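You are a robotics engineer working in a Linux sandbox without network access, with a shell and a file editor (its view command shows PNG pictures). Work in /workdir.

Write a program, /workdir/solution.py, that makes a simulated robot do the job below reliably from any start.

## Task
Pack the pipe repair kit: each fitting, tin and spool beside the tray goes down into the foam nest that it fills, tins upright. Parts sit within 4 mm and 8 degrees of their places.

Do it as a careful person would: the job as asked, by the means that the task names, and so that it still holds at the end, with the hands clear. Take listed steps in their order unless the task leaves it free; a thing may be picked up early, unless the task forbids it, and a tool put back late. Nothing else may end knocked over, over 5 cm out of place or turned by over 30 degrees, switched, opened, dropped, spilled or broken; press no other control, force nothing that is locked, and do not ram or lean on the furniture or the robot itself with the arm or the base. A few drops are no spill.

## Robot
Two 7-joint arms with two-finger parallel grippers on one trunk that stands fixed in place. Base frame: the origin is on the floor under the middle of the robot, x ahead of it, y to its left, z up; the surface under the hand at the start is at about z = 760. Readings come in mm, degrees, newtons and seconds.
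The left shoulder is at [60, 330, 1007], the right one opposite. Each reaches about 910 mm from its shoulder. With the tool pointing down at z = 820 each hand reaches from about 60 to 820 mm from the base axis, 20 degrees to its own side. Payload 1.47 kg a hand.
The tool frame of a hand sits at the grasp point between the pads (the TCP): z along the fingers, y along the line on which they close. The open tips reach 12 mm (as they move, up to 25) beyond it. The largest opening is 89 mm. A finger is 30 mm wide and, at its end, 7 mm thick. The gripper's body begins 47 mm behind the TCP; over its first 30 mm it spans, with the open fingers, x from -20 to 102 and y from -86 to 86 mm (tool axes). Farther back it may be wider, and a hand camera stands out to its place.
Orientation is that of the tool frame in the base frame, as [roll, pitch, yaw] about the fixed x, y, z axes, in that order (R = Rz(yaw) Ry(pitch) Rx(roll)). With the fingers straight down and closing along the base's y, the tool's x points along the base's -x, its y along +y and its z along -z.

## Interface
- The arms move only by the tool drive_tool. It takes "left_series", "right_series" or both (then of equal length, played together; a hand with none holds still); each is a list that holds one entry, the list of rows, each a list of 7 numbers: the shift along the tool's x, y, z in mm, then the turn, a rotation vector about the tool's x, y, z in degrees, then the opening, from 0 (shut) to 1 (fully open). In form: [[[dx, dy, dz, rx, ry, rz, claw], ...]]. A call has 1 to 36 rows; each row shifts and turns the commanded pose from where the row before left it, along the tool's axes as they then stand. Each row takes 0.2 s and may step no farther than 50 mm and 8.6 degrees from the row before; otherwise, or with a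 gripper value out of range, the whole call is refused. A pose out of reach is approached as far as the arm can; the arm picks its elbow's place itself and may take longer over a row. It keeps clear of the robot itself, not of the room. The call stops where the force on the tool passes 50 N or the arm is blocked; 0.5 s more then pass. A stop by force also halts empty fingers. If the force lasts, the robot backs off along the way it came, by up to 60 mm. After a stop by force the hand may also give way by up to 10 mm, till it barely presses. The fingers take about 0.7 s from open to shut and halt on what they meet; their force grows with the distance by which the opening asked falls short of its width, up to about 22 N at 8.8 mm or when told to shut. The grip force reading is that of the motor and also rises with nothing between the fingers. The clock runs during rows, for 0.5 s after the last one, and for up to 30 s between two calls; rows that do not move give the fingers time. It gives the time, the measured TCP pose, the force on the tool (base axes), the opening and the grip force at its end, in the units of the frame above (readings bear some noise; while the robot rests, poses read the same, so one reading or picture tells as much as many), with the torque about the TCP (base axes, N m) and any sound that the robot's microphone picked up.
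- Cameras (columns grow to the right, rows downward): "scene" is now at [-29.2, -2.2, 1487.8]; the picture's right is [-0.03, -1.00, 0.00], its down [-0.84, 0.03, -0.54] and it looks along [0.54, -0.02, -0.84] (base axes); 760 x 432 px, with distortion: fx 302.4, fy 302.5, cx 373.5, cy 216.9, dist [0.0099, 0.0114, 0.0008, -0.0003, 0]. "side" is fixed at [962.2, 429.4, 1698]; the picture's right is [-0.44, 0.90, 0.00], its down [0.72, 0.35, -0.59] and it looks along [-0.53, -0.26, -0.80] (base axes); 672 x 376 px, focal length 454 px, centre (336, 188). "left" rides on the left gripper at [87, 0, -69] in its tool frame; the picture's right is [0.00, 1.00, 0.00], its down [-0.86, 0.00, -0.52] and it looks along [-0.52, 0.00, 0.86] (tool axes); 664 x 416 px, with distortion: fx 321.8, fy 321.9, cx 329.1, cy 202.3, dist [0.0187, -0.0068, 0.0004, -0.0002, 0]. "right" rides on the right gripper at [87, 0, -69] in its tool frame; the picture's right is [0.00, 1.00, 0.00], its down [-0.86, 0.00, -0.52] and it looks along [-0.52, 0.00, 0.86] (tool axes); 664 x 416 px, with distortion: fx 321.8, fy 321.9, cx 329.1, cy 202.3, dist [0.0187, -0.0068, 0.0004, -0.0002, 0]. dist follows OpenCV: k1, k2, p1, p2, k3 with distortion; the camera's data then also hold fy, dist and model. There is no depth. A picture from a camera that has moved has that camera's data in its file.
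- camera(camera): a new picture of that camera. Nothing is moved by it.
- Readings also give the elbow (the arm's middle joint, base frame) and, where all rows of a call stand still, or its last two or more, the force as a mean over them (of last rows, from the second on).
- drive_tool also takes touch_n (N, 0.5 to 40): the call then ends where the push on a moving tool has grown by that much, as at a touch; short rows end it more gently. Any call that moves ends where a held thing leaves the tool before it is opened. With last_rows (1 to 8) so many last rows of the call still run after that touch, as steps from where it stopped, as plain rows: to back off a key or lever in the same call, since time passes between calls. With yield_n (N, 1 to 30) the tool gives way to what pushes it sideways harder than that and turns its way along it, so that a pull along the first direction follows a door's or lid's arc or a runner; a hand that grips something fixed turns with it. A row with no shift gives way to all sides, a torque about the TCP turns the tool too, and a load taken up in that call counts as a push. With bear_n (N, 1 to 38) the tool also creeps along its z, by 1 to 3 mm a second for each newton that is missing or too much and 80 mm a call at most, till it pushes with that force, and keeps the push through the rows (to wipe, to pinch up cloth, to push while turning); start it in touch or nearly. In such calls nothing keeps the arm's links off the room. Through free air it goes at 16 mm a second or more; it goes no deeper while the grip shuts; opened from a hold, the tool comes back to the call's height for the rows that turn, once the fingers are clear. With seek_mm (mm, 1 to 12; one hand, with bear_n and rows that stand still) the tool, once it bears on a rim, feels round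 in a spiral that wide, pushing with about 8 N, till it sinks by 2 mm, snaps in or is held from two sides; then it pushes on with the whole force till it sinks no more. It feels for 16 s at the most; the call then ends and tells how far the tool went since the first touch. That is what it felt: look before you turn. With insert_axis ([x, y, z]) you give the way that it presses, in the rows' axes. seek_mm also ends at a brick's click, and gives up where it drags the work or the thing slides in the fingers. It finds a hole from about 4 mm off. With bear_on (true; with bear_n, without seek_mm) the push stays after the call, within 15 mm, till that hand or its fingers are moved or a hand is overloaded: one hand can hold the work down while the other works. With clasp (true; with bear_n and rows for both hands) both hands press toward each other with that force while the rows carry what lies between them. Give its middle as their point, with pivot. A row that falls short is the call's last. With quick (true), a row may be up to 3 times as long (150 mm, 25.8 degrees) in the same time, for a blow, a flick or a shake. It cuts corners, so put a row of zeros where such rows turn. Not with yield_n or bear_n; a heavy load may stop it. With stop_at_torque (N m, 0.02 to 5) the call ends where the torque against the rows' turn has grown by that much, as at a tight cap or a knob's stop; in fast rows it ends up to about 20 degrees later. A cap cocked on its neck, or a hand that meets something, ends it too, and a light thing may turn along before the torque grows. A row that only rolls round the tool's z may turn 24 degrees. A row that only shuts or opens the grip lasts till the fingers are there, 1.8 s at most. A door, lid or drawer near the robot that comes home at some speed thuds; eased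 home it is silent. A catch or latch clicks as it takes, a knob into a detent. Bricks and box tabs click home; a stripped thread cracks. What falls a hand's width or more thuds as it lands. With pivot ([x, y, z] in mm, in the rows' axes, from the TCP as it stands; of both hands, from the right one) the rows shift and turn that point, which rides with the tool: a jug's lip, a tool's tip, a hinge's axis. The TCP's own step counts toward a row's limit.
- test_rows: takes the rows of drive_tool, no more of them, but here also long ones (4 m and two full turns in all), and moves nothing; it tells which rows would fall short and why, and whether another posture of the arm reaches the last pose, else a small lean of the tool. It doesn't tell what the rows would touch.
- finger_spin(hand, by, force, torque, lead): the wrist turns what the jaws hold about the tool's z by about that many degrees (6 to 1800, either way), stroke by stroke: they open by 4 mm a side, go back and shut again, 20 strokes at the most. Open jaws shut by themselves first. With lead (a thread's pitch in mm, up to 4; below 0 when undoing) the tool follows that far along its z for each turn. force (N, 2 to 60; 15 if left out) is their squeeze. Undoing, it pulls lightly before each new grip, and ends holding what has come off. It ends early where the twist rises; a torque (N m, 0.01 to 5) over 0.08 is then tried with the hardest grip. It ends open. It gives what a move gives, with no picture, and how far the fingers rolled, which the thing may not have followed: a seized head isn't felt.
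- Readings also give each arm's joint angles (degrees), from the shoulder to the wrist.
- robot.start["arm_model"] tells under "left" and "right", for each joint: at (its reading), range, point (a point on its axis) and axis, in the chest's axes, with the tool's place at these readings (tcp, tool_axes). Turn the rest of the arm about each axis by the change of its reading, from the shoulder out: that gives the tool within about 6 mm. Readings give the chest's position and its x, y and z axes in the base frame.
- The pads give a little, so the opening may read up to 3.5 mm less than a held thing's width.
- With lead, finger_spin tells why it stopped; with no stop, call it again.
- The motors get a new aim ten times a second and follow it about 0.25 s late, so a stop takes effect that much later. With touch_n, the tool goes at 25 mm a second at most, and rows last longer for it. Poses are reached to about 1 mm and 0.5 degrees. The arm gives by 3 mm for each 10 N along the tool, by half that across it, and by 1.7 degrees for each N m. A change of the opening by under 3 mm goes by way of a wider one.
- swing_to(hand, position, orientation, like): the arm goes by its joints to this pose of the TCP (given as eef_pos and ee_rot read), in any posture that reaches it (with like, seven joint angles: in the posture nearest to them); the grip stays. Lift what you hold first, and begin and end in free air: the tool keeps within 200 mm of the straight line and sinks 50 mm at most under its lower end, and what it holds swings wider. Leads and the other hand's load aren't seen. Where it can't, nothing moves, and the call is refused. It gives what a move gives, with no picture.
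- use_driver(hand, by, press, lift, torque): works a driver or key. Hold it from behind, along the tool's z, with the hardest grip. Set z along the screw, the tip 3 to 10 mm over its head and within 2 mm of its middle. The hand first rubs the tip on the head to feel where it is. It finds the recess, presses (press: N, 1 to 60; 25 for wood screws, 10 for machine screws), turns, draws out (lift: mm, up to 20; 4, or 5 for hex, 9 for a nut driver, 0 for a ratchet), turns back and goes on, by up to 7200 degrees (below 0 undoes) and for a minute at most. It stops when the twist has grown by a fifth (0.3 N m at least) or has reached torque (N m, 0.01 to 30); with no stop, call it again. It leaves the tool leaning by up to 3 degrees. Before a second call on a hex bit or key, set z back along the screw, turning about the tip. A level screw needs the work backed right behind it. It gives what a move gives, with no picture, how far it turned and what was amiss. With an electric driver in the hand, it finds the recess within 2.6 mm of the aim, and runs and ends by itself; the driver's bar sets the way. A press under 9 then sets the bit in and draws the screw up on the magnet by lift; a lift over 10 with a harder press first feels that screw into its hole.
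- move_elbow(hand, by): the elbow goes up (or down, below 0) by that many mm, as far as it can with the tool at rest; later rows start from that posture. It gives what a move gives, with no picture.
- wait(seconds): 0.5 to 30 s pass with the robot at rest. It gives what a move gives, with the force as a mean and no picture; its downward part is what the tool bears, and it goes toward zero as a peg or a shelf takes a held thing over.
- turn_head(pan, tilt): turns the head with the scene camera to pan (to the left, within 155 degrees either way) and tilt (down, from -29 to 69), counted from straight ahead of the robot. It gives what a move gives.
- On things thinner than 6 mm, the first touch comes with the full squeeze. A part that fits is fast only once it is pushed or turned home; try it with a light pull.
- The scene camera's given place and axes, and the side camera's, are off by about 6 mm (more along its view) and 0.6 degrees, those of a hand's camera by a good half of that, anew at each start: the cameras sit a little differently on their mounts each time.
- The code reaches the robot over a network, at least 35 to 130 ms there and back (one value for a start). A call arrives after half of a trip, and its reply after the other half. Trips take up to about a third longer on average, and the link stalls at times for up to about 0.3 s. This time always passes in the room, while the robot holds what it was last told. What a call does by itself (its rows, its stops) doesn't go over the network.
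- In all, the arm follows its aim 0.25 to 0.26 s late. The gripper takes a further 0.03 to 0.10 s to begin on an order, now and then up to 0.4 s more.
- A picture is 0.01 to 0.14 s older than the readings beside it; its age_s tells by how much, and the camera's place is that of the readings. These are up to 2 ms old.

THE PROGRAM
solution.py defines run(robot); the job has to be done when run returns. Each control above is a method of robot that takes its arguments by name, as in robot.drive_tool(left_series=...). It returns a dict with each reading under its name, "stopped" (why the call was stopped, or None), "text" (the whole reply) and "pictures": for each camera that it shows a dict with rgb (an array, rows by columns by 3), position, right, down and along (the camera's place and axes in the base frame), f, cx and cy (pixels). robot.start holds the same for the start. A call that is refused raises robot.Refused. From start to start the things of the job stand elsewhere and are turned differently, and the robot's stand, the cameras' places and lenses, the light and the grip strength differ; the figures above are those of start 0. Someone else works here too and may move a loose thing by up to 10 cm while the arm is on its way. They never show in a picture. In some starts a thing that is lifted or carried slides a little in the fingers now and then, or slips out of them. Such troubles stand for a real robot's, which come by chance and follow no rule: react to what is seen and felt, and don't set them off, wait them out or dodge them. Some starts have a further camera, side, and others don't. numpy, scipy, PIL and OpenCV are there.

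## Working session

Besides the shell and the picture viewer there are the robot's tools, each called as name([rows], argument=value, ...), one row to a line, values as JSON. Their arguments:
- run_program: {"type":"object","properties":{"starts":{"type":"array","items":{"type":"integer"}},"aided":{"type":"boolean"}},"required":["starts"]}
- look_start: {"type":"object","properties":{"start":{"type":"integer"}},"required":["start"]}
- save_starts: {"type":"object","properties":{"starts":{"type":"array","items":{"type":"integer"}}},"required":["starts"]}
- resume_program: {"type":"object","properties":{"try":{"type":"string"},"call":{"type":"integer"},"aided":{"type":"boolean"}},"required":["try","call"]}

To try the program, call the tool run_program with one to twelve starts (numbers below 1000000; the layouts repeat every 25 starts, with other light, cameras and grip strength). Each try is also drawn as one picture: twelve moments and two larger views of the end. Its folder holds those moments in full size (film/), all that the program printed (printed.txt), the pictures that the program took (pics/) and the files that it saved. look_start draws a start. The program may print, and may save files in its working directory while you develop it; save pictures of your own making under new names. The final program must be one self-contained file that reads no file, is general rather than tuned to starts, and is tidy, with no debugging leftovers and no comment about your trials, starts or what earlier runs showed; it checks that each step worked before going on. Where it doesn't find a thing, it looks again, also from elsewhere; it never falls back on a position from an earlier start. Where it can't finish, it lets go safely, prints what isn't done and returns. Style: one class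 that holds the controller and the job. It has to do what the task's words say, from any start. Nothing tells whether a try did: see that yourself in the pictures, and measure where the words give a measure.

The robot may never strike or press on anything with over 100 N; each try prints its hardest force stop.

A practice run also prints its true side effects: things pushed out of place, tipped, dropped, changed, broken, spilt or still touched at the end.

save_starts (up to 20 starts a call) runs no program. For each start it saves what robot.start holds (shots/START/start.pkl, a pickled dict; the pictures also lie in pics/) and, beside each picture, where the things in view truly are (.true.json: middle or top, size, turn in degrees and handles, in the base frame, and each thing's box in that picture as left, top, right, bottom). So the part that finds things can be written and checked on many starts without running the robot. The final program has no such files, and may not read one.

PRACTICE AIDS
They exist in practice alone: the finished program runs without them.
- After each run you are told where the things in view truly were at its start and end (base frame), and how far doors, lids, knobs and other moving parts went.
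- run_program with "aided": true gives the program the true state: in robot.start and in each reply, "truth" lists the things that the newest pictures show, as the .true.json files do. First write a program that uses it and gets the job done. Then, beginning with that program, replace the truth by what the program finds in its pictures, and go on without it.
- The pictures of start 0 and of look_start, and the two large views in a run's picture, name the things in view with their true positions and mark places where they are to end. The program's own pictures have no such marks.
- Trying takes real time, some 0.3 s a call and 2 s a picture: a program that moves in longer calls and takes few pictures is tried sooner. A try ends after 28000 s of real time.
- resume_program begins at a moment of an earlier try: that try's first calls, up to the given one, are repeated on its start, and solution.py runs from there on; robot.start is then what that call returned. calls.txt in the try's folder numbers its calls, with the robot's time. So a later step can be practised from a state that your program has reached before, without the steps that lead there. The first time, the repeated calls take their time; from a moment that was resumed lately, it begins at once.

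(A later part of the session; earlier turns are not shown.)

View /workdir/v/a.png

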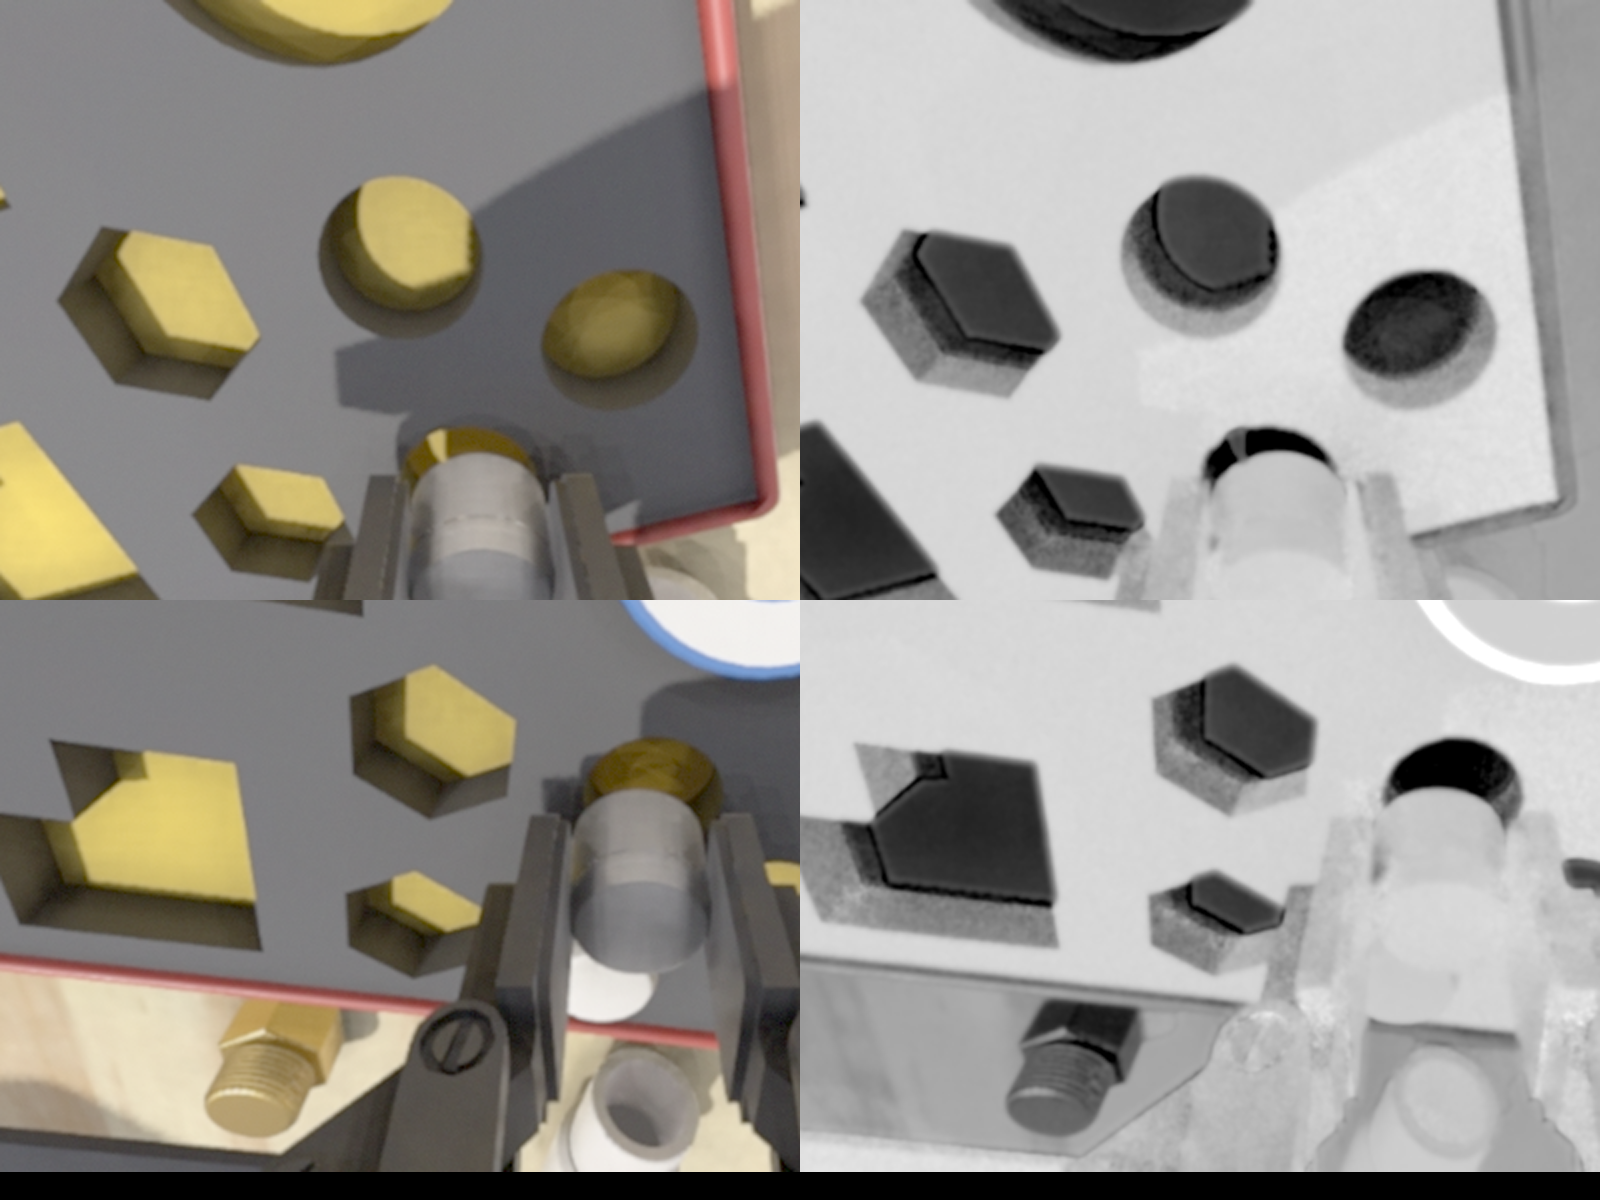

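```bash
cd /workdir && cat build.sh && wc -l src/*.py && cat src/a_geom.py
```

```text
#!/bin/bash
cd /workdir; cat src/a_geom.py src/b_vision.py src/c_arm.py src/d_job.py src/z_dev.py > solution.py; python -c "import solution"
  284 src/a_geom.py
  498 src/b_vision.py
   70 src/c_arm.py
  347 src/d_job.py
   44 src/z_dev.py
 1243 total
"""Packs the pipe repair kit: every part beside the tray goes into the foam nest that it fills.

Parts, tray and fingers are modelled as convex solids and found by fitting their outlines to the
hand cameras' pictures. Lengths are in mm, angles in degrees, poses are 4 x 4 matrices.
"""
from itertools import product
from types import SimpleNamespace as Record

import cv2
import numpy as np
from scipy.spatial import ConvexHull
from scipy.spatial.transform import Rotation

# ------------------------------------------------------------------ poses

UP = np.array([0.0, 0.0, 1.0])
inv = np.linalg.inv
norm = np.linalg.norm


def pose(at=(0, 0, 0), yaw=0.0, pitch=0.0, roll=0.0):
    T = np.eye(4)
    T[:3, :3] = Rotation.from_euler("ZYX", [yaw, pitch, roll], degrees=True).as_matrix()
    T[:3, 3] = at
    return T


def twist(step):
    """The pose of a shift followed by a rotation vector."""
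    T = np.eye(4)
    T[:3, :3] = Rotation.from_rotvec(step[3:], degrees=True).as_matrix()
    T[:3, 3] = step[:3]
    return T


def untwist(T):
    return np.concatenate([T[:3, 3], Rotation.from_matrix(T[:3, :3]).as_rotvec(degrees=True)])


def apply(T, points):
    return np.asarray(points, float) @ T[:3, :3].T + T[:3, 3]


def raised(T, by):
    return pose((0, 0, by)) @ T


def heading(vector):
    return float(np.degrees(np.arctan2(vector[1], vector[0])))


def tilt(T):
    return float(np.degrees(np.arccos(np.clip(T[2, 2], -1, 1))))


def wrap(angle):
    return (angle + 180) % 360 - 180


def unit(vectors):
    return vectors / norm(vectors, axis=-1, keepdims=True)


def ramp(x, low, high):
    return np.clip((x - low) / (high - low), 0, 1)


# ------------------------------------------------------------------ solids


def rod(axis, low, high, radius, at=(0, 0, 0), sides=32, taper=None):
    """The corners of a cylinder, cone or prism along the x, y or z axis (0, 1 or 2)."""
    a = np.radians((np.arange(sides) + 0.5) * 360 / sides)
    rings = [np.column_stack([r * np.cos(a), r * np.sin(a), np.full(sides, h)])
             for h, r in ((low, radius), (high, taper or radius))]
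    return np.roll(np.concatenate(rings), axis + 1, axis=1) + at


def disc(axis, level, side, radius, at=(0, 0, 0)):
    """A round patch on a face that looks toward side (+1 or -1) of the axis."""
    return rod(axis, level - side, level + 0.02 * side, radius, at)


def box(xs, ys, zs):
    return np.array(list(product(xs, ys, zs)), float)


def ball(radius, at):
    return np.concatenate([rod(2, -radius * np.sin(a), radius * np.sin(a), radius * np.cos(a), at, 20)
                           for a in np.radians([9, 27, 45, 68])])


def make_shape(solids):
    """Joins (material, corners) solids and strews marks along their exposed edges."""
    planes, marks = [], []
    for index, (_, corners) in enumerate(solids):
        hull = ConvexHull(corners)
        planes.append(np.unique(hull.equations.round(5), axis=0))
        for face, k in product(range(len(hull.simplices)), range(3)):
            other = hull.neighbors[face, k]
            n1, n2 = hull.equations[face, :3], hull.equations[other, :3]
            if other < face or n1 @ n2 > 0.9999:
                continue
            a, b = corners[np.delete(hull.simplices[face], k)]
            count = max(1, round(norm(b - a) / 2.5))
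            marks += [[*(a + (b - a) * (i + 0.5) / count), *unit(b - a), *n1, *n2, index] for i in range(count)]
    marks = np.array(marks)
    first = np.cumsum([0] + [len(p) for p in planes[:-1]])
    planes = np.concatenate(planes)
    outside = np.maximum.reduceat(marks[:, :3] @ planes[:, :3].T + planes[:, 3], first, axis=1)
    outside[np.arange(len(marks)), marks[:, 12].astype(int)] = 1
    marks = marks[(outside > -0.01).all(axis=1)]
    corners = np.concatenate([c for _, c in solids])
    return Record(solids=solids, planes=planes, first=first, marks=marks, corners=corners,
                  cloud=np.concatenate([corners[::2], marks[::3, :3]]),
                  centre=(corners.min(axis=0) + corners.max(axis=0)) / 2)


def first_hit(shape, eye, points, grow=0.0):
    """How far along each ray (1 at its point) the shape begins; infinite where it is missed."""
    start = shape.planes[:, :3] @ eye + shape.planes[:, 3] - grow
    slope = (points - eye) @ shape.planes[:, :3].T
    t = -start / np.where(slope == 0, 1e-12, slope)
    enter = np.maximum.reduceat(np.where(slope < 0, t, 0), shape.first, axis=1)
    leave = np.minimum.reduceat(np.where(slope >= 0, t, np.inf), shape.first, axis=1)
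    return np.where(enter < leave, enter, np.inf).min(axis=1)


def outline(shape, T, eye):
    """The edges seen from eye: points, outward normals, and which lie against the background."""
    eye = apply(inv(T), eye)
    m = shape.marks
    front1, front2 = (((eye - m[:, :3]) * m[:, k:k + 3]).sum(axis=1) > 0 for k in (6, 9))
    sharp = (m[:, 6:9] * m[:, 9:12]).sum(axis=1) < 0.8
    keep = (front1 != front2) | (front1 & front2 & sharp)
    m, rim = m[keep], (front1 != front2)[keep]
    keep = first_hit(shape, eye, m[:, :3], -0.15) > 0.997
    m, rim = m[keep], rim[keep]
    normals = unit(np.cross(m[:, 3:6], eye - m[:, :3]))
    normals *= np.where((normals * (m[:, 6:9] + m[:, 9:12])).sum(axis=1) < 0, -1, 1)[:, None]
    outer = rim & np.isinf(first_hit(shape, eye, m[:, :3] + 0.8 * normals))
    return apply(T, m[:, :3]), normals @ T[:3, :3].T, outer


# ------------------------------------------------------------------ the kit

TABLE = 760.0
NEST_FLOOR, FOAM_TOP = 8.0, 23.0          # above the table
TRAY_HALF, TRAY_RIM = (132.0, 205.3), 4.0
PIPE, BORE, ARM = 16.7, 13.3, 38.0        # the slip fittings' radii and the length of their arms
AXLE = (0, 0, PIPE)


def make_kind(name, solids, nest, grips, turns, flip=None):
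    """A part's frame has its origin under the part and z up, as it sits in its nest.

    nest: the outline of the nest, counter-clockwise.
    grips: (x, y, closing direction, width, height of the fingertips), all from above.
    turns: how often the part repeats in a turn about z (0: round).
    flip: the heading of a level axis about which half a turn leaves the part the same.
    """
    shape = make_shape(solids)
    middle = pose((0, 0, shape.centre[2]))
    flipped = None if flip is None else middle @ pose(yaw=flip, roll=180) @ pose(yaw=-flip) @ inv(middle)
    return Record(name=name, shape=shape, nest=np.array(nest, float), grips=grips, turns=turns, flipped=flipped,
                  height=shape.corners[:, 2].max(), radius=norm(shape.corners - shape.centre, axis=1).max())


def circle(radius, sides=48):
    return rod(2, 0, 1, radius, sides=sides)[:sides, :2]


def tin(label, radius, shoulder, lid, top):
    return [(label, rod(2, 0, shoulder, radius)), ("pale", disc(2, shoulder, 1, radius - 1.5)),
            ("pale", disc(2, 0, -1, radius - 1.5)), ("pale", rod(2, shoulder - 1, top, lid))]


def sockets(*ends):
    return [("any", disc(axis, ARM * side, side, BORE, AXLE)) for axis, side in ends]


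def make_kinds():
    r, a = PIPE + 1, ARM + 1
    bend = [(a, -r), (a, r), (r, r), (r, a), (-r, a)]
    valve_side = [(44.2, -18), (44.2, 18), (18.3, 18), (18.3, 21.8), (-18.3, 21.8), (-18.3, 18)]
    kinds = [
        make_kind("cap", [("wall", np.concatenate([rod(2, 0, 23.5, 13.5), rod(2, 23.5, 26.5, 13.5, taper=12.0)[32:]])),
                          ("pale", disc(2, 26.5, 1, 11.9))],
                  circle(15.0), [(0, 0, 0, 27, 11)], 0),
        make_kind("spool", [("blue", rod(2, 0, 23, 29)), ("pale", disc(2, 23, 1, 27)), ("pale", disc(2, 0, -1, 27)),
                            ("any", disc(2, 23.02, 1, 14.5)), ("any", disc(2, -0.02, -1, 14.5))],
                  circle(30.15), [(0, 0, 0, 58, 9)], 0, flip=0),
        make_kind("plug", [("brass", rod(2, 0, 13, 17.3, sides=6)), ("brass", rod(2, 12, 31, 13.3, taper=12.5)),
                           ("glare", disc(2, 31, 1, 12.3))],
                  circle(18.7, 6), [(0, 0, 0, 26, 15), (0, 0, 30, 26, 15)], 6),
        make_kind("elbow", [("pale", rod(0, 0, ARM, PIPE, AXLE)), ("pale", rod(1, 0, ARM, PIPE, AXLE)),
                            ("pale", ball(PIPE, AXLE))] + sockets((0, 1), (1, 1)),
                  bend + [(-r, -r)], [(10.65, 7, 0, 54.7, 11), (7, 10.65, 90, 54.7, 11)], 1, flip=45),
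        make_kind("tee", [("pale", rod(0, -ARM, ARM, PIPE, AXLE)), ("pale", rod(1, 0, ARM, PIPE, AXLE))]
                  + sockets((0, 1), (0, -1), (1, 1)),
                  bend + [(-r, r), (-a, r), (-a, -r)], [(0, 10.65, 90, 54.7, 11), (0, 2, 0, 76, 11)], 1, flip=90),
        make_kind("cross", [("pale", rod(0, -ARM, ARM, PIPE, AXLE)), ("pale", rod(1, -ARM, ARM, PIPE, AXLE))]
                  + sockets((0, 1), (0, -1), (1, 1), (1, -1)),
                  bend + [(-r, r)] + [(-x, -y) for x, y in bend + [(-r, r)]],
                  [(0, 0, 0, 76, 11), (0, 0, 90, 76, 11)], 4, flip=0),
        make_kind("valve", [("pale", rod(0, -43, 43, 17, (0, 0, 21))), ("pale", rod(0, -17, 17, 21, (0, 0, 21))),
                            ("pale", rod(2, 30, 47, 9.5)), ("red", rod(2, 46, 55, 11)),
                            ("red", box((-31.5, 31.5), (-4.2, 4.2), (52, 60)))],
                  valve_side + [(-x, -y) for x, y in valve_side], [(0, 0, 90, 42, 14)], 2),
        make_kind("coupling", [("wall", rod(2, 0, 54, PIPE)), ("any", disc(2, 54, 1, BORE)),
                               ("any", disc(2, 0, -1, BORE))], circle(17.8), [(0, 0, 0, 33.4, 26)], 0, flip=0),
        make_kind("primer tin", tin("purple", 21, 53.5, 12.8, 65), circle(22.1), [(0, 0, 0, 42, 26)], 0),
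        make_kind("cement tin", tin("orange", 25.4, 61, 15.4, 73), circle(26.5), [(0, 0, 0, 50.8, 32)], 0),
    ]
    return {kind.name: kind for kind in kinds}


KINDS = make_kinds()
NESTS = [(KINDS[name], pose((x, y, NEST_FLOOR), yaw)) for name, x, y, yaw in (
    ("cap", -50.6, -149, 0), ("cap", -101.6, -145, 0), ("cap", -78.6, -183, 0),
    ("spool", 89.4, -157, 0), ("spool", 11.4, -157, 0), ("plug", -46.6, -102, 30), ("plug", -99.6, -99, 30),
    ("elbow", -96.2, 58.1, -90), ("elbow", -96.2, -44.1, 0), ("tee", 21.8, 50, 90), ("tee", -2.2, -50, -90),
    ("cross", 7.8, 150, 0), ("valve", -83.4, 141.2, 90),
    ("coupling", 91.4, 35, 0), ("coupling", 91.4, -21, 0), ("coupling", 91.4, -77, 0),
    ("primer tin", 91.4, 94, 0), ("cement tin", 91.4, 161, 0))]


def level(corners, height):
    return np.column_stack([corners, np.full(len(corners), height)])


def rectangle(half_x, half_y):
    return np.array([(half_x, -half_y), (half_x, half_y), (-half_x, half_y), (-half_x, -half_y)])


def border(corners):
    """Points along a level, counter-clockwise polygon, with its direction at each."""
    points, tangents = [], []
    for a, b in zip(corners, np.roll(corners, -1, axis=0)):
        count = max(1, int(norm(b - a) / 4))
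        points += [a + (b - a) * (i + 1) / (count + 1) for i in range(count)]
        tangents += [unit(b - a)] * count
    return np.array(points), np.array(tangents)


NEST_EDGES = [apply(T, level(kind.nest, 0)) for kind, T in NESTS]
NEST_MARKS = [border(edge) for edge in NEST_EDGES]
FOAM_EDGE = level(rectangle(TRAY_HALF[0] - TRAY_RIM, TRAY_HALF[1] - TRAY_RIM), FOAM_TOP)
RIM_MARKS = border(FOAM_EDGE[::-1])
TRAY_SHAPE = make_shape([("dark", np.concatenate([level(rectangle(*TRAY_HALF), z) for z in (0, FOAM_TOP)]))])
NEST_DEPTH = FOAM_TOP - NEST_FLOOR

# ------------------------------------------------------------------ the gripper

FULL_OPENING = 89.0


def tip_length(opening):
    """How far the fingertips reach beyond the TCP."""
    return float(np.interp(opening, [0, 15, 27, 40, 53, 65, 77, 89], [24.5, 25.2, 25.1, 24.2, 22.6, 20.1, 16.6, 12.4]))


def finger_boxes(opening):
    """(x, y, z) ranges, in the tool frame, of the pad, its back and the knuckle of the +y finger."""
    y, tip = opening / 2, tip_length(opening)
    return [((-15, 15), (y, y + 7), (tip - 38, tip)), ((-12, 12), (y, y + 14), (tip - 45, tip - 17)),
            ((-18, 18), (y + 2, y + 22), (tip - 60, tip - 40)), ((-18, 18), (y + 2, y + 44), (-77, tip - 55))]


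def finger_shape(opening):
    return make_shape([("dark", box(*b) * (1, side, 1)) for b in finger_boxes(opening) for side in (1, -1)])


def hand_gap(tool, opening, points):
    """The least distance from the points to the hand and to the space that it sweeps coming down."""
    p = apply(inv(tool), points)
    p[:, 1] = abs(p[:, 1])
    boxes = finger_boxes(opening) + [((-22, 104), (0, 30), (-77, -47)), ((-45, 104), (0, 60), (-200, -77))]
    low = np.array([(x[0], y[0], -400) for x, y, _ in boxes])
    high = np.array([(x[1], y[1], z[1]) for x, y, z in boxes])
    beyond = np.maximum(low - p[:, None], p[:, None] - high)
    return float((norm(np.maximum(beyond, 0), axis=2) + np.minimum(beyond.max(axis=2), 0)).min())
```

```bash
cd /workdir && cat src/b_vision.py
```

```text
# ------------------------------------------------------------------ pictures

UNKNOWN, WOOD, DARK, FLOOR, RIM = range(5)      # what a pixel shows if no part is in the way


def make_view(picture, mount=np.eye(4)):
    """A picture with its camera's pose (corrected by mount) and the channels that the fits use."""
    given = np.eye(4)
    given[:3] = np.column_stack([picture[key] for key in ("right", "down", "along", "position")])
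    given[:3, :3] = Rotation.from_matrix(given[:3, :3]).as_matrix()
    smooth = cv2.GaussianBlur(np.asarray(picture["rgb"], np.float32), (0, 0), 0.8)
    r, g, b = cv2.split(smooth)
    log_r, log_g, log_b = cv2.split(np.log(smooth + 4))
    focal = np.array([picture["f"], picture.get("fy", picture["f"])])
    return Record(given=given, T=given @ mount, focal=focal, centre=np.array([picture["cx"], picture["cy"]]),
                  dist=np.array(picture.get("dist", np.zeros(5)), float), size=r.shape, fingers=None,
                  tint=cv2.merge([log_r - log_g, log_b - (log_r + log_g) / 2, (log_r + log_g) / 2]),
                  signal=cv2.merge([(r + g + b) / 3, 2.5 * (b - (r + g) / 2), 1.5 * (r - g)]), warmth=r - b)


def add_hand(view, tool, opening):
    """Notes where the fingers are in a hand camera's view."""
    view.tool, view.fingers = tool, finger_shape(opening)
    mask = np.zeros(view.size, np.uint8)
    for _, corners in view.fingers.solids:
        paint(mask, project(view, apply(tool, corners)), 1)
    view.finger_mask = grown(mask, 2)
    return view


def project(view, points):
    q = (np.asarray(points, float) - view.T[:3, 3]) @ view.T[:3, :3]
    depth = np.maximum(q[..., 2], 1.0)
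    x, y = q[..., 0] / depth, q[..., 1] / depth
    k1, k2, p1, p2, k3 = view.dist
    r2 = x * x + y * y
    k, lens = 1 + k1 * r2 + k2 * r2 ** 2 + k3 * r2 ** 3, r2 < 3
    u = np.where(lens, x * k + 2 * p1 * x * y + p2 * (r2 + 2 * x * x), x)
    v = np.where(lens, y * k + p1 * (r2 + 2 * y * y) + 2 * p2 * x * y, y)
    return np.stack([u, v], axis=-1) * view.focal + view.centre


def unproject(view, pixel, height):
    """The point at that height which the pixel shows."""
    xy = (np.asarray(pixel, float) - view.centre) / view.focal
    ray = view.T[:3, :3] @ np.append(xy / (1 + view.dist[0] * (xy @ xy)), 1)
    return view.T[:3, 3] + ray * (height - view.T[2, 3]) / min(ray[2], -1e-3)


def pixel_size(view, point):
    return float(max((point - view.T[:3, 3]) @ view.T[:3, 2], 20.0) / view.focal[0])


def in_picture(view, pixels, margin=3):
    return ((pixels >= margin) & (pixels <= np.array(view.size[::-1]) - 1 - margin)).all(axis=-1)


def sample(image, pixels):
    """The image at a (rows, columns, 2) array of pixel positions."""
    return cv2.remap(image, np.clip(pixels, -1e4, 1e4).astype(np.float32), None, cv2.INTER_LINEAR,
                     borderMode=cv2.BORDER_REPLICATE)


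def paint(image, pixels, value, convex=True):
    corners = np.round(np.clip(pixels, -2e4, 2e4) * 16).astype(np.int32)
    cv2.fillPoly(image, [cv2.convexHull(corners) if convex else corners], value, shift=4)
    return image


def grown(mask, pixels):
    size = 2 * max(1, round(pixels)) + 1
    return cv2.dilate(mask.astype(np.uint8), cv2.getStructuringElement(cv2.MORPH_ELLIPSE, (size, size))) > 0


def silhouette(view, things):
    """The pixels that the (shape, pose) pairs cover."""
    mask = np.zeros(view.size, np.uint8)
    for shape, T in things:
        if (apply(T, shape.centre) - view.T[:3, 3]) @ view.T[:3, 2] > 40:
            for _, corners in shape.solids:
                paint(mask, project(view, apply(T, corners)), 1)
    return mask > 0


def plan_view(view, image, grid):
    """The image at the points of a level grid, and which of them it shows."""
    pixels = project(view, grid)
    seen = in_picture(view, pixels)
    if view.fingers is not None:
        seen &= sample(view.finger_mask.astype(np.float32), pixels) == 0
    return sample(image, pixels), seen


def level_grid(step, height):
    """Points over the space before the robot: x grows with the rows, y with the columns."""
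    x, y = np.meshgrid(np.arange(0, 1100, step), np.arange(-900, 900, step), indexing="ij")
    return np.stack([x, y, np.full(x.shape, height)], axis=-1)


def locate_tray(views):
    """The tray's rough pose, from the pattern of yellow nests in dark foam; None if it isn't seen."""
    step, half = 4.0, 62
    grid = level_grid(step, TABLE + (NEST_FLOOR + FOAM_TOP) / 2)
    total, count = np.zeros((2, *grid.shape[:2]), np.float32)
    for view in views:
        yellow, seen = plan_view(view, ramp(-view.tint[..., 1], 0.1, 0.9), grid)
        total += seen * (yellow - 0.3)
        count += seen
    plan, best, tray = total / np.maximum(count, 1), 0.35, None
    for yaw in range(0, 360, 4):
        pattern = np.zeros((2 * half + 1, 2 * half + 1), np.uint8)
        for edge, value in [(FOAM_EDGE, 1)] + [(edge, 2) for edge in NEST_EDGES]:
            paint(pattern, apply(pose(yaw=yaw), edge)[:, 1::-1] / step + half, value, convex=False)
        foam, floors = pattern == 1, pattern == 2
        match = cv2.matchTemplate(plan, np.float32(floors / floors.sum() - foam / foam.sum()), cv2.TM_CCORR)
        _, score, _, (column, row) = cv2.minMaxLoc(match)
        if score > best:
            best, tray = score, pose((*grid[row + half, column + half, :2], TABLE), yaw)
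    return tray


def wood_colour(views, tray):
    """The table's tint at a few levels of light, as one camera shows it round the tray."""
    grid = level_grid(4.0, TABLE)
    beyond = (abs(apply(inv(tray), grid))[..., :2] - TRAY_HALF).max(axis=-1)
    tints = np.concatenate([tint[seen & (beyond > 15) & (beyond < 110)]
                            for tint, seen in (plan_view(view, view.tint, grid) for view in views)])
    tints = tints[tints[:, 2].argsort()]
    return np.array([np.median(tints[int(low * len(tints)):int(high * len(tints))], axis=0)
                     for low, high in ((0.35, 0.65), (0.65, 0.8), (0.8, 0.9), (0.9, 0.96))])


def against_wood(view, wood):
    """How much redder, bluer and lighter than the table each pixel is."""
    red, blue, light = cv2.split(view.tint)
    usual = [np.interp(light, wood[:, 2], wood[:, k]).astype(np.float32) for k in (0, 1)]
    return red - usual[0], blue - usual[1], light - np.float32(wood[0, 2])


def table_outline(views, tray):
    """The corners of the wooden top that the tray stands on."""
    grid = level_grid(4.0, TABLE)
    top = (abs(apply(inv(tray), grid))[..., :2] < np.add(TRAY_HALF, 30)).all(axis=-1)
    votes, count = np.zeros((2, *top.shape))
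    for view in views:
        red, blue, light = against_wood(view, view.wood)
        woody, seen = plan_view(view, np.float32((abs(red) < 0.15) & (abs(blue) < 0.13) & (light > -0.8)), grid)
        votes += seen * woody
        count += seen
    top |= votes > 0.45 * count
    _, labels = cv2.connectedComponents(cv2.morphologyEx(top.astype(np.uint8), cv2.MORPH_OPEN, np.ones((7, 7), np.uint8)))
    middle = np.unravel_index(norm(grid - tray[:3, 3], axis=-1).argmin(), top.shape)
    return cv2.convexHull(np.float32(grid[labels == labels[middle]][:, :2]))[:, 0].astype(float)


def read_colours(view, tray, table):
    """Adds to the view how well each pixel matches each material and how unlike its background it is."""
    red, blue, light = against_wood(view, view.wood)
    match = {"blue": ramp(blue, 0.45, 0.6) * ramp(-red, 0.1, 0.2),
             "purple": ramp(blue, 0.2, 0.35) * ramp(red, 0.05, 0.15),
             "orange": ramp(red, 0.25, 0.4) * ramp(-blue, 0.1, 0.3),
             "red": ramp(red, 0.45, 0.65),
             "brass": ramp(-blue, 0.17, 0.3) * ramp(red, 0.45, 0.35)}
    coloured = np.max(list(match.values()), axis=0)
    pale = ramp(blue, 0.06, 0.14)
    dark = ramp(light, -0.6, -1.0) * (1 - coloured)
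    woody = 1 - np.maximum(coloured, pale)

    ground = np.full(view.size, UNKNOWN, np.uint8)
    edge = border(level(table, TABLE))[0]
    paint(ground, project(view, edge[(edge - view.T[:3, 3]) @ view.T[:3, 2] > 30]), WOOD)
    paint(ground, project(view, apply(tray, TRAY_SHAPE.corners + 1.5 * np.sign(TRAY_SHAPE.corners) * (1, 1, 0))), RIM)
    paint(ground, project(view, apply(tray, FOAM_EDGE)), DARK)
    floors, mouths = np.zeros((2, *view.size), np.uint8)
    for edge in NEST_EDGES:
        paint(floors, project(view, apply(tray, edge)), 1, convex=False)
        paint(mouths, project(view, apply(tray, edge + NEST_DEPTH * UP)), 1, convex=False)
    ground[grown(floors & mouths, 2)] = FLOOR
    ground[view.finger_mask] = UNKNOWN
    view.ground, view.tray = ground, tray

    usual = np.choose(ground, [np.maximum(0.5, dark), woody, dark, np.maximum(match["brass"], dark),
                               np.maximum(ramp(red, 0.15, 0.3), dark)]).astype(np.float32)
    view.unusual = 1 - usual
    match["pale"] = pale * (1 - coloured) * np.where(ground > WOOD, 1 - dark, 1)
    for label in ("purple", "orange"):
        match[label] = np.maximum(match[label], 0.7 * (1 - coloured) * ramp(light, -1.3, -1.0))
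    match["brass"] = np.maximum(match["brass"], 0.7 * match["pale"] * ramp(light, -0.2, 0.0))
    evidence = {name: m - usual - 0.5 * (1 - m) * (1 - usual) for name, m in match.items()}
    evidence["wall"] = np.maximum(evidence["pale"], (1 - coloured) * (1.4 * ramp(blue, 0, 0.12) - 0.4) - (ground > WOOD))
    evidence["glare"] = np.maximum(evidence["brass"], 0.6 * ramp(light, -0.1, 0.1) - 0.2)
    evidence["any"] = 0.7 * view.unusual - 0.1
    view.evidence = {name: np.float32(e * (ground != UNKNOWN)) for name, e in evidence.items()}


# ------------------------------------------------------------------ fitting outlines


def profiles(view, points, normals, reach):
    """Pixel positions across each edge, half a pixel apart, and the mm per step."""
    pixels = project(view, points)
    across = project(view, points + 0.1 * normals) - pixels
    steps = np.arange(-2 * reach - 4, 2 * reach + 5)
    return pixels[:, None] + 0.5 * steps[:, None] * unit(across)[:, None], steps, 0.05 / norm(across, axis=1)


def strongest(slope, merit, steps, reach):
    """For each profile, the step of the best peak of slope near the middle, and its merit."""
    peak = (slope >= np.roll(slope, 1, axis=1)) & (slope > np.roll(slope, -1, axis=1)) & (abs(steps) <= 2 * reach)
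    best = (merit * peak * np.exp(-0.5 * (steps / (1.2 * reach)) ** 2)).argmax(axis=1).clip(1, len(steps) - 2)
    rows = np.arange(len(best))
    a, b, c = (slope[rows, best + k] for k in (-1, 0, 1))
    fine = np.clip(0.5 * (a - c) / np.minimum(a - 2 * b + c, -1e-6), -0.5, 0.5)
    return steps[best] + fine, (merit * peak)[rows, best]


def edge_record(points, normals, shift, step, merit, outer):
    """Edges with how far along its normal each was seen (in mm and in pixels) and how clearly."""
    return Record(points=points, normals=normals, offset=shift * step, pixels=shift / 2, scale=2 * step,
                  merit=merit, outer=outer)


def middle_of(part):
    return apply(part.T, part.kind.shape.centre)


def neighbours(view, kind, T):
    """The known parts that stand near a part at T, but not in its place, and may hide some of it."""
    eye, middle = view.T[:3, 3], apply(T, kind.shape.centre)
    ray = unit(middle - eye)
    return [(part.kind.shape, part.T) for part in view.parts for way in [middle_of(part) - middle]
            if norm(way) > 25 and way @ ray < 10 and norm(np.cross(way, ray)) < kind.radius + part.kind.radius]


def part_edges(view, kind, T, reach):
    eye = view.T[:3, 3]
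    points, normals, outer = outline(kind.shape, T, eye)
    keep = in_picture(view, project(view, points))
    if keep.sum() < 8:
        return None
    for shape, where in [(view.fingers, view.tool), (TRAY_SHAPE, view.tray)] + neighbours(view, kind, T):
        back = inv(where)
        keep &= first_hit(shape, apply(back, eye), apply(back, points), 0.3) > 0.99
    shown = keep.mean()
    if keep.sum() < 8:
        return None
    points, normals, outer = points[keep], normals[keep], outer[keep]
    pixels, steps, step = profiles(view, points, normals, reach)
    signal, unusual = sample(view.signal, pixels), sample(view.unusual, pixels)
    slope = norm(np.roll(signal, 1, axis=1) - np.roll(signal, -1, axis=1), axis=2)
    strength = slope ** 2 / (slope ** 2 + (2.5 + 0.025 * signal[..., 0]) ** 2)
    contrast = np.roll(unusual, 4, axis=1) - np.roll(unusual, -4, axis=1)
    merit = strength * np.where(outer[:, None], np.clip(0.55 + contrast, 0.1, 1), 0.5)
    shift, merit = strongest(slope, merit, steps, reach)
    edges = edge_record(points, normals, shift, step, merit, outer)
    edges.shown = shown
    return edges


def tray_edges(view, tray, hidden, reach):
    """The borders of the nests' yellow floors, as far as the foam lets them be seen, and of the red rim."""
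    eye = apply(inv(tray), view.T[:3, 3])
    found = [RIM_MARKS]
    for edge, (points, tangents) in zip(NEST_EDGES, NEST_MARKS):
        polygon = edge[:, :2].astype(np.float32)
        for z, other in ((NEST_FLOOR, FOAM_TOP), (FOAM_TOP, NEST_FLOOR)):
            here = level(points[:, :2], z)
            there = eye + (here - eye) * (other - eye[2]) / (z - eye[2])
            open_ = np.array([cv2.pointPolygonTest(polygon, (x, y), True) > 2.5 for x, y, _ in there])
            found.append((here[open_], tangents[open_]))
    points, tangents = (np.concatenate(column) for column in zip(*found))
    normals = unit(np.cross(eye - points, tangents)) * -1
    points, normals = apply(tray, points), normals @ tray[:3, :3].T
    pixels = project(view, points)
    keep = in_picture(view, pixels, reach + 3) & (sample(hidden.astype(np.float32), pixels[None])[0] == 0)
    if keep.sum() < 8:
        return None
    points, normals = points[keep], normals[keep]
    pixels, steps, step = profiles(view, points, normals, reach)
    warmth = sample(view.warmth, pixels)
    slope = np.roll(warmth, 1, axis=1) - np.roll(warmth, -1, axis=1)
    foam_beyond = ramp(np.roll(warmth, -7, axis=1) / np.maximum(np.roll(warmth, 4, axis=1), 1), 0.6, 0.4)
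    shift, merit = strongest(slope, ramp(slope, 2, 8) * foam_beyond, steps, reach)
    return edge_record(points, normals, shift, step, merit, np.ones(len(points), bool))


def levers(edges, frame):
    """How far each edge moves along its normal for a unit of each component of a twist in frame."""
    normals = edges.normals @ frame[:3, :3]
    return np.hstack([normals, np.radians(np.cross(apply(inv(frame), edges.points), normals))])


def solve(lever, edges, reach, drift, spread):
    """The robust least-squares step; drift (the way gone so far) is held back within spread."""
    offset, scale, merit = (np.concatenate([getattr(e, key) for e in edges]) for key in ("offset", "scale", "merit"))
    step, prior = np.zeros(len(drift)), 1 / np.square(spread)
    for width in np.geomspace(reach, max(0.6, reach / 4), 4):
        weight = merit / (1 + ((offset - lever @ step) / scale / width) ** 2) ** 2 / (1.5 * scale) ** 2
        step = np.linalg.solve(lever.T @ (lever * weight[:, None]) + np.diag(prior),
                               lever.T @ (weight * offset) - prior * drift)
    return step


def agreement(edges):
    """For each point of an outline, how well it lies on a clear edge of the picture (0 to 1)."""
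    return edges.merit * ramp(abs(edges.pixels), 2.0 + 0.3 / edges.scale, 0.8 + 0.3 / edges.scale)


def support(edges):
    good = [agreement(e)[e.outer] for e in edges if e is not None]
    return float(np.concatenate(good).mean()) if sum(map(len, good)) else 0.0


def align(measure, T, frame, spread, reaches):
    """Moves T by twists in frame till the edges that measure(T, reach) finds lie on the model's."""
    moved = np.eye(4)
    for reach in reaches:
        edges = [e for e in measure(frame @ moved @ inv(frame) @ T, reach) if e is not None]
        if not edges:
            return T
        lever = np.concatenate([levers(e, frame @ pose(moved[:3, 3])) for e in edges])
        step = solve(lever, edges, reach, untwist(moved), np.asarray(spread, float))
        moved = pose(moved[:3, 3]) @ twist(step) @ pose(-moved[:3, 3]) @ moved
    return frame @ moved @ inv(frame) @ T


RESTING = (20, 20, 0.05, 0.05, 0.05, 30)        # spread of a thing that lies on a level surface


def calibrate(views, tray):
    """Fits the tray's pose and the camera's offset on its mount to views from several sides."""
    mount, moved = np.eye(4), np.zeros(6)
    for reach in (10, 7, 5, 3, 2, 2):
        seen = [(view, tray_edges(view, tray, view.finger_mask, reach)) for view in views]
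        seen = [(view, e) for view, e in seen if e is not None]
        lever = np.concatenate([np.hstack([levers(e, tray), -levers(e, view.T)]) for view, e in seen])
        step = solve(lever, [e for _, e in seen], reach, np.concatenate([moved, untwist(mount)]),
                     np.array([20, 20, 0.5, 0.05, 0.05, 5, 4, 4, 7, 0.4, 0.4, 0.4]))
        tray, moved, mount = tray @ twist(step[:6]), moved + step[:6], mount @ twist(step[6:])
        for view in views:
            view.T = view.given @ mount
    return tray, mount, support([e for _, e in seen])


def fit_part(views, kind, T, spread=RESTING, frame=None, reaches=(6, 4, 3, 2)):
    """Fits a part's outline to the views and judges the result."""
    middle = apply(T, kind.shape.centre)
    views = [view for view in views if in_picture(view, project(view, middle), -15)]
    T = align(lambda T, reach: [part_edges(view, kind, T, reach) for view in views],
              T, pose(middle) if frame is None else frame, spread, reaches)
    return judge(views, kind, T)


def on_tray(tray, point, margin=0.0):
    return bool((abs(apply(inv(tray), point))[:2] < np.add(TRAY_HALF, margin)).all())


def stencil(view, kind, T, origin, size, shrink):
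    """For each material, the pixels of a reduced window in which the part shows it."""
    solids = [(material, apply(T, corners)) for material, corners in kind.shape.solids]
    solids.sort(key=lambda solid: -norm(solid[1].mean(axis=0) - view.T[:3, 3]))
    floor = TABLE + FOAM_TOP if on_tray(view.tray, T[:3, 3]) else -np.inf
    names = sorted({material for material, _ in solids})
    canvas = np.zeros(size, np.uint8)
    for material, corners in solids:
        if corners[:, 2].max() > floor:
            pixels = project(view, np.maximum(corners, (-np.inf, -np.inf, floor)))
            paint(canvas, (pixels - origin + 0.5) / shrink - 0.5, names.index(material) + 1)
    return {name: canvas == k + 1 for k, name in enumerate(names)}


def colour_fit(view, kind, T):
    """The evidence that the pixels which the part would cover show its materials, and their area (both mm^2)."""
    pixels = project(view, apply(T, kind.shape.corners))
    low, high = (np.clip(corner, 0, view.size[::-1]).astype(int) for corner in (pixels.min(axis=0), pixels.max(axis=0) + 1))
    window = np.s_[low[1]:high[1], low[0]:high[0]]
    clear = view.ground[window] != UNKNOWN
    if not clear.any():
        return np.zeros(2)
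    clear &= ~silhouette(view, neighbours(view, kind, T))[window]
    values = np.concatenate([view.evidence[name][window][mask & clear]
                             for name, mask in stencil(view, kind, T, low, clear.shape, 1).items()])
    return np.array([values.sum(), len(values)]) * pixel_size(view, apply(T, kind.shape.centre)) ** 2


def judge(views, kind, T):
    """A part with its quality (up to 1), the score that ranks rival fits, and how many whole views show it."""
    edges = [e for view in views for e in [part_edges(view, kind, T, 3)] if e is not None]
    evidence, area = sum((colour_fit(view, kind, T) for view in views), np.zeros(2))
    score = evidence + 15 * sum((agreement(e) - np.where(e.outer, 0.35, 0.2)).sum() for e in edges)
    return Record(kind=kind, T=T, quality=0.6 * support(edges) + 0.4 * evidence / max(area, 1), score=score,
                  shown=sum(e.shown for e in edges), nest=None)


def guess_poses(view, taken, seed, guesses):
    """Slides each (kind, pose at the origin) over the picture round seed; gives the best places first."""
    centre = unproject(view, seed, TABLE + 20)
    mm = pixel_size(view, centre)
    shrink = max(1, round(1.6 / mm))
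    half, slide = int(62 / mm / shrink), int(28 / mm / shrink)
    origin = np.round(seed).astype(int) - (half + slide) * shrink
    span = 2 * (half + slide) * shrink
    shift = np.float32([[1, 0, -origin[0]], [0, 1, -origin[1]]])
    windows = {}
    for name, evidence in view.evidence.items():
        window = cv2.warpAffine(np.where(taken, np.minimum(evidence, -0.2), evidence), shift, (span, span))
        windows[name] = cv2.resize(window, (span // shrink,) * 2, interpolation=cv2.INTER_AREA)
    ranked = []
    for kind, rest in guesses:
        middle = apply(rest, kind.shape.centre)
        T = pose(unproject(view, seed, middle[2]) - middle) @ rest
        masks = stencil(view, kind, T, origin + slide * shrink, (2 * half, 2 * half), shrink)
        score = sum(cv2.matchTemplate(windows[name], mask.astype(np.float32), cv2.TM_CCORR)
                    for name, mask in masks.items())
        _, best, _, where = cv2.minMaxLoc(score)
        place = unproject(view, seed + (np.array(where) - slide) * shrink, middle[2])
        ranked.append((best, kind, pose(place - middle) @ rest))
    return sorted(ranked, key=lambda guess: -guess[0])


def upright_guesses(kind, height=TABLE):
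    yaws = np.arange(0, 360 / kind.turns, 15) if kind.turns else [0]
    return [(kind, pose((0, 0, height), yaw)) for yaw in yaws]


def identify(views, view, taken, seed, guesses):
    """The part that best explains, in all views, what lies round seed in one of them."""
    ranked, fits = guess_poses(view, taken, seed, guesses), []
    for score, kind, T in ranked:
        if score <= 0.45 * ranked[0][0] or len(fits) == 8:
            break
        rivals = [fit for fit in fits if fit.kind is kind]
        if len(rivals) < 2 and not any(tilt(T) < 5 and abs(untwist(inv(fit.T) @ T)[5]) < 20 for fit in rivals):
            fits.append(fit_part(views, kind, fit_part([view], kind, T, reaches=(6, 4)).T, reaches=(5, 3, 2)))
    return max(fits, key=lambda fit: fit.score, default=None)


def blobs(view, mask):
    """The middles and areas (mm^2) of the mask's patches that are large enough for a part."""
    solid = cv2.morphologyEx(mask.astype(np.uint8), cv2.MORPH_CLOSE, np.ones((3, 3), np.uint8))
    count, _, stats, middles = cv2.connectedComponentsWithStats(cv2.morphologyEx(
        solid, cv2.MORPH_OPEN, np.ones((3, 3), np.uint8)))
    found = []
    for k in range(1, count):
        place = unproject(view, middles[k], TABLE + 20)
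        area = stats[k, cv2.CC_STAT_AREA] * pixel_size(view, place) ** 2
        if area > 200:
            found.append(Record(view=view, area=area, middle=middles[k], place=place))
    return found


def clash(a, b):
    """Whether two parts would fill the same space."""
    distance = norm(middle_of(a) - middle_of(b))
    if distance > a.kind.radius + b.kind.radius:
        return False
    points, shape = apply(inv(b.T) @ a.T, a.kind.shape.cloud), b.kind.shape
    outside = np.maximum.reduceat(points @ shape.planes[:, :3].T + shape.planes[:, 3], shape.first, axis=1)
    return distance < 20 or outside.min() < -4


def covered(view, parts):
    return grown(silhouette(view, [(part.kind.shape, part.T) for part in parts]), 3)


def wanted(parts):
    """The kinds of which there are more nests than parts."""
    return [kind for kind in KINDS.values()
            if sum(part.kind is kind for part in parts) < sum(nest[0] is kind for nest in NESTS)]


def find_parts(views, parts, within):
    """Adds to the parts those that the views show in the places for which within(point) holds."""
    def clearest(blob):
        free = cv2.distanceTransform(np.pad(~blob.view.finger_mask, 1).astype(np.uint8), cv2.DIST_L2, 3)
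        room = free[round(blob.middle[1]) + 1, round(blob.middle[0]) + 1] * pixel_size(blob.view, blob.place)
        return (norm(blob.place[:2] - blob.view.T[:2, 3]) - min(blob.area, 600)) / 20 - min(room, 50)

    guesses = [guess for kind in KINDS.values() for guess in upright_guesses(kind)]
    doubtful, count = [], -1
    while count < len(parts) and wanted(parts):
        count = len(parts)
        found = [blob for view in views
                 for blob in blobs(view, (view.unusual > 0.5) & (view.ground == WOOD) & ~covered(view, parts))]
        for blob in sorted((blob for blob in found if within(blob.place)), key=clearest):
            taken = covered(blob.view, parts)
            tried = sum(norm(middle_of(fit) - blob.place) < 35 for fit in doubtful)
            if taken[round(blob.middle[1]), round(blob.middle[0])] or tried >= 3:
                continue
            fit = identify(views, blob.view, taken, blob.middle, guesses)
            if fit and not any(clash(fit, part) for part in parts):
                sure = fit.quality > 0.65 and fit.shown > 0.8 and fit.kind in wanted(parts)
                (parts if sure else doubtful).append(fit)
    for fit in sorted(doubtful, key=lambda fit: -fit.score):
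        if fit.quality > 0.45 and fit.kind in wanted(parts) and not any(clash(fit, part) for part in parts):
            parts.append(fit)
```

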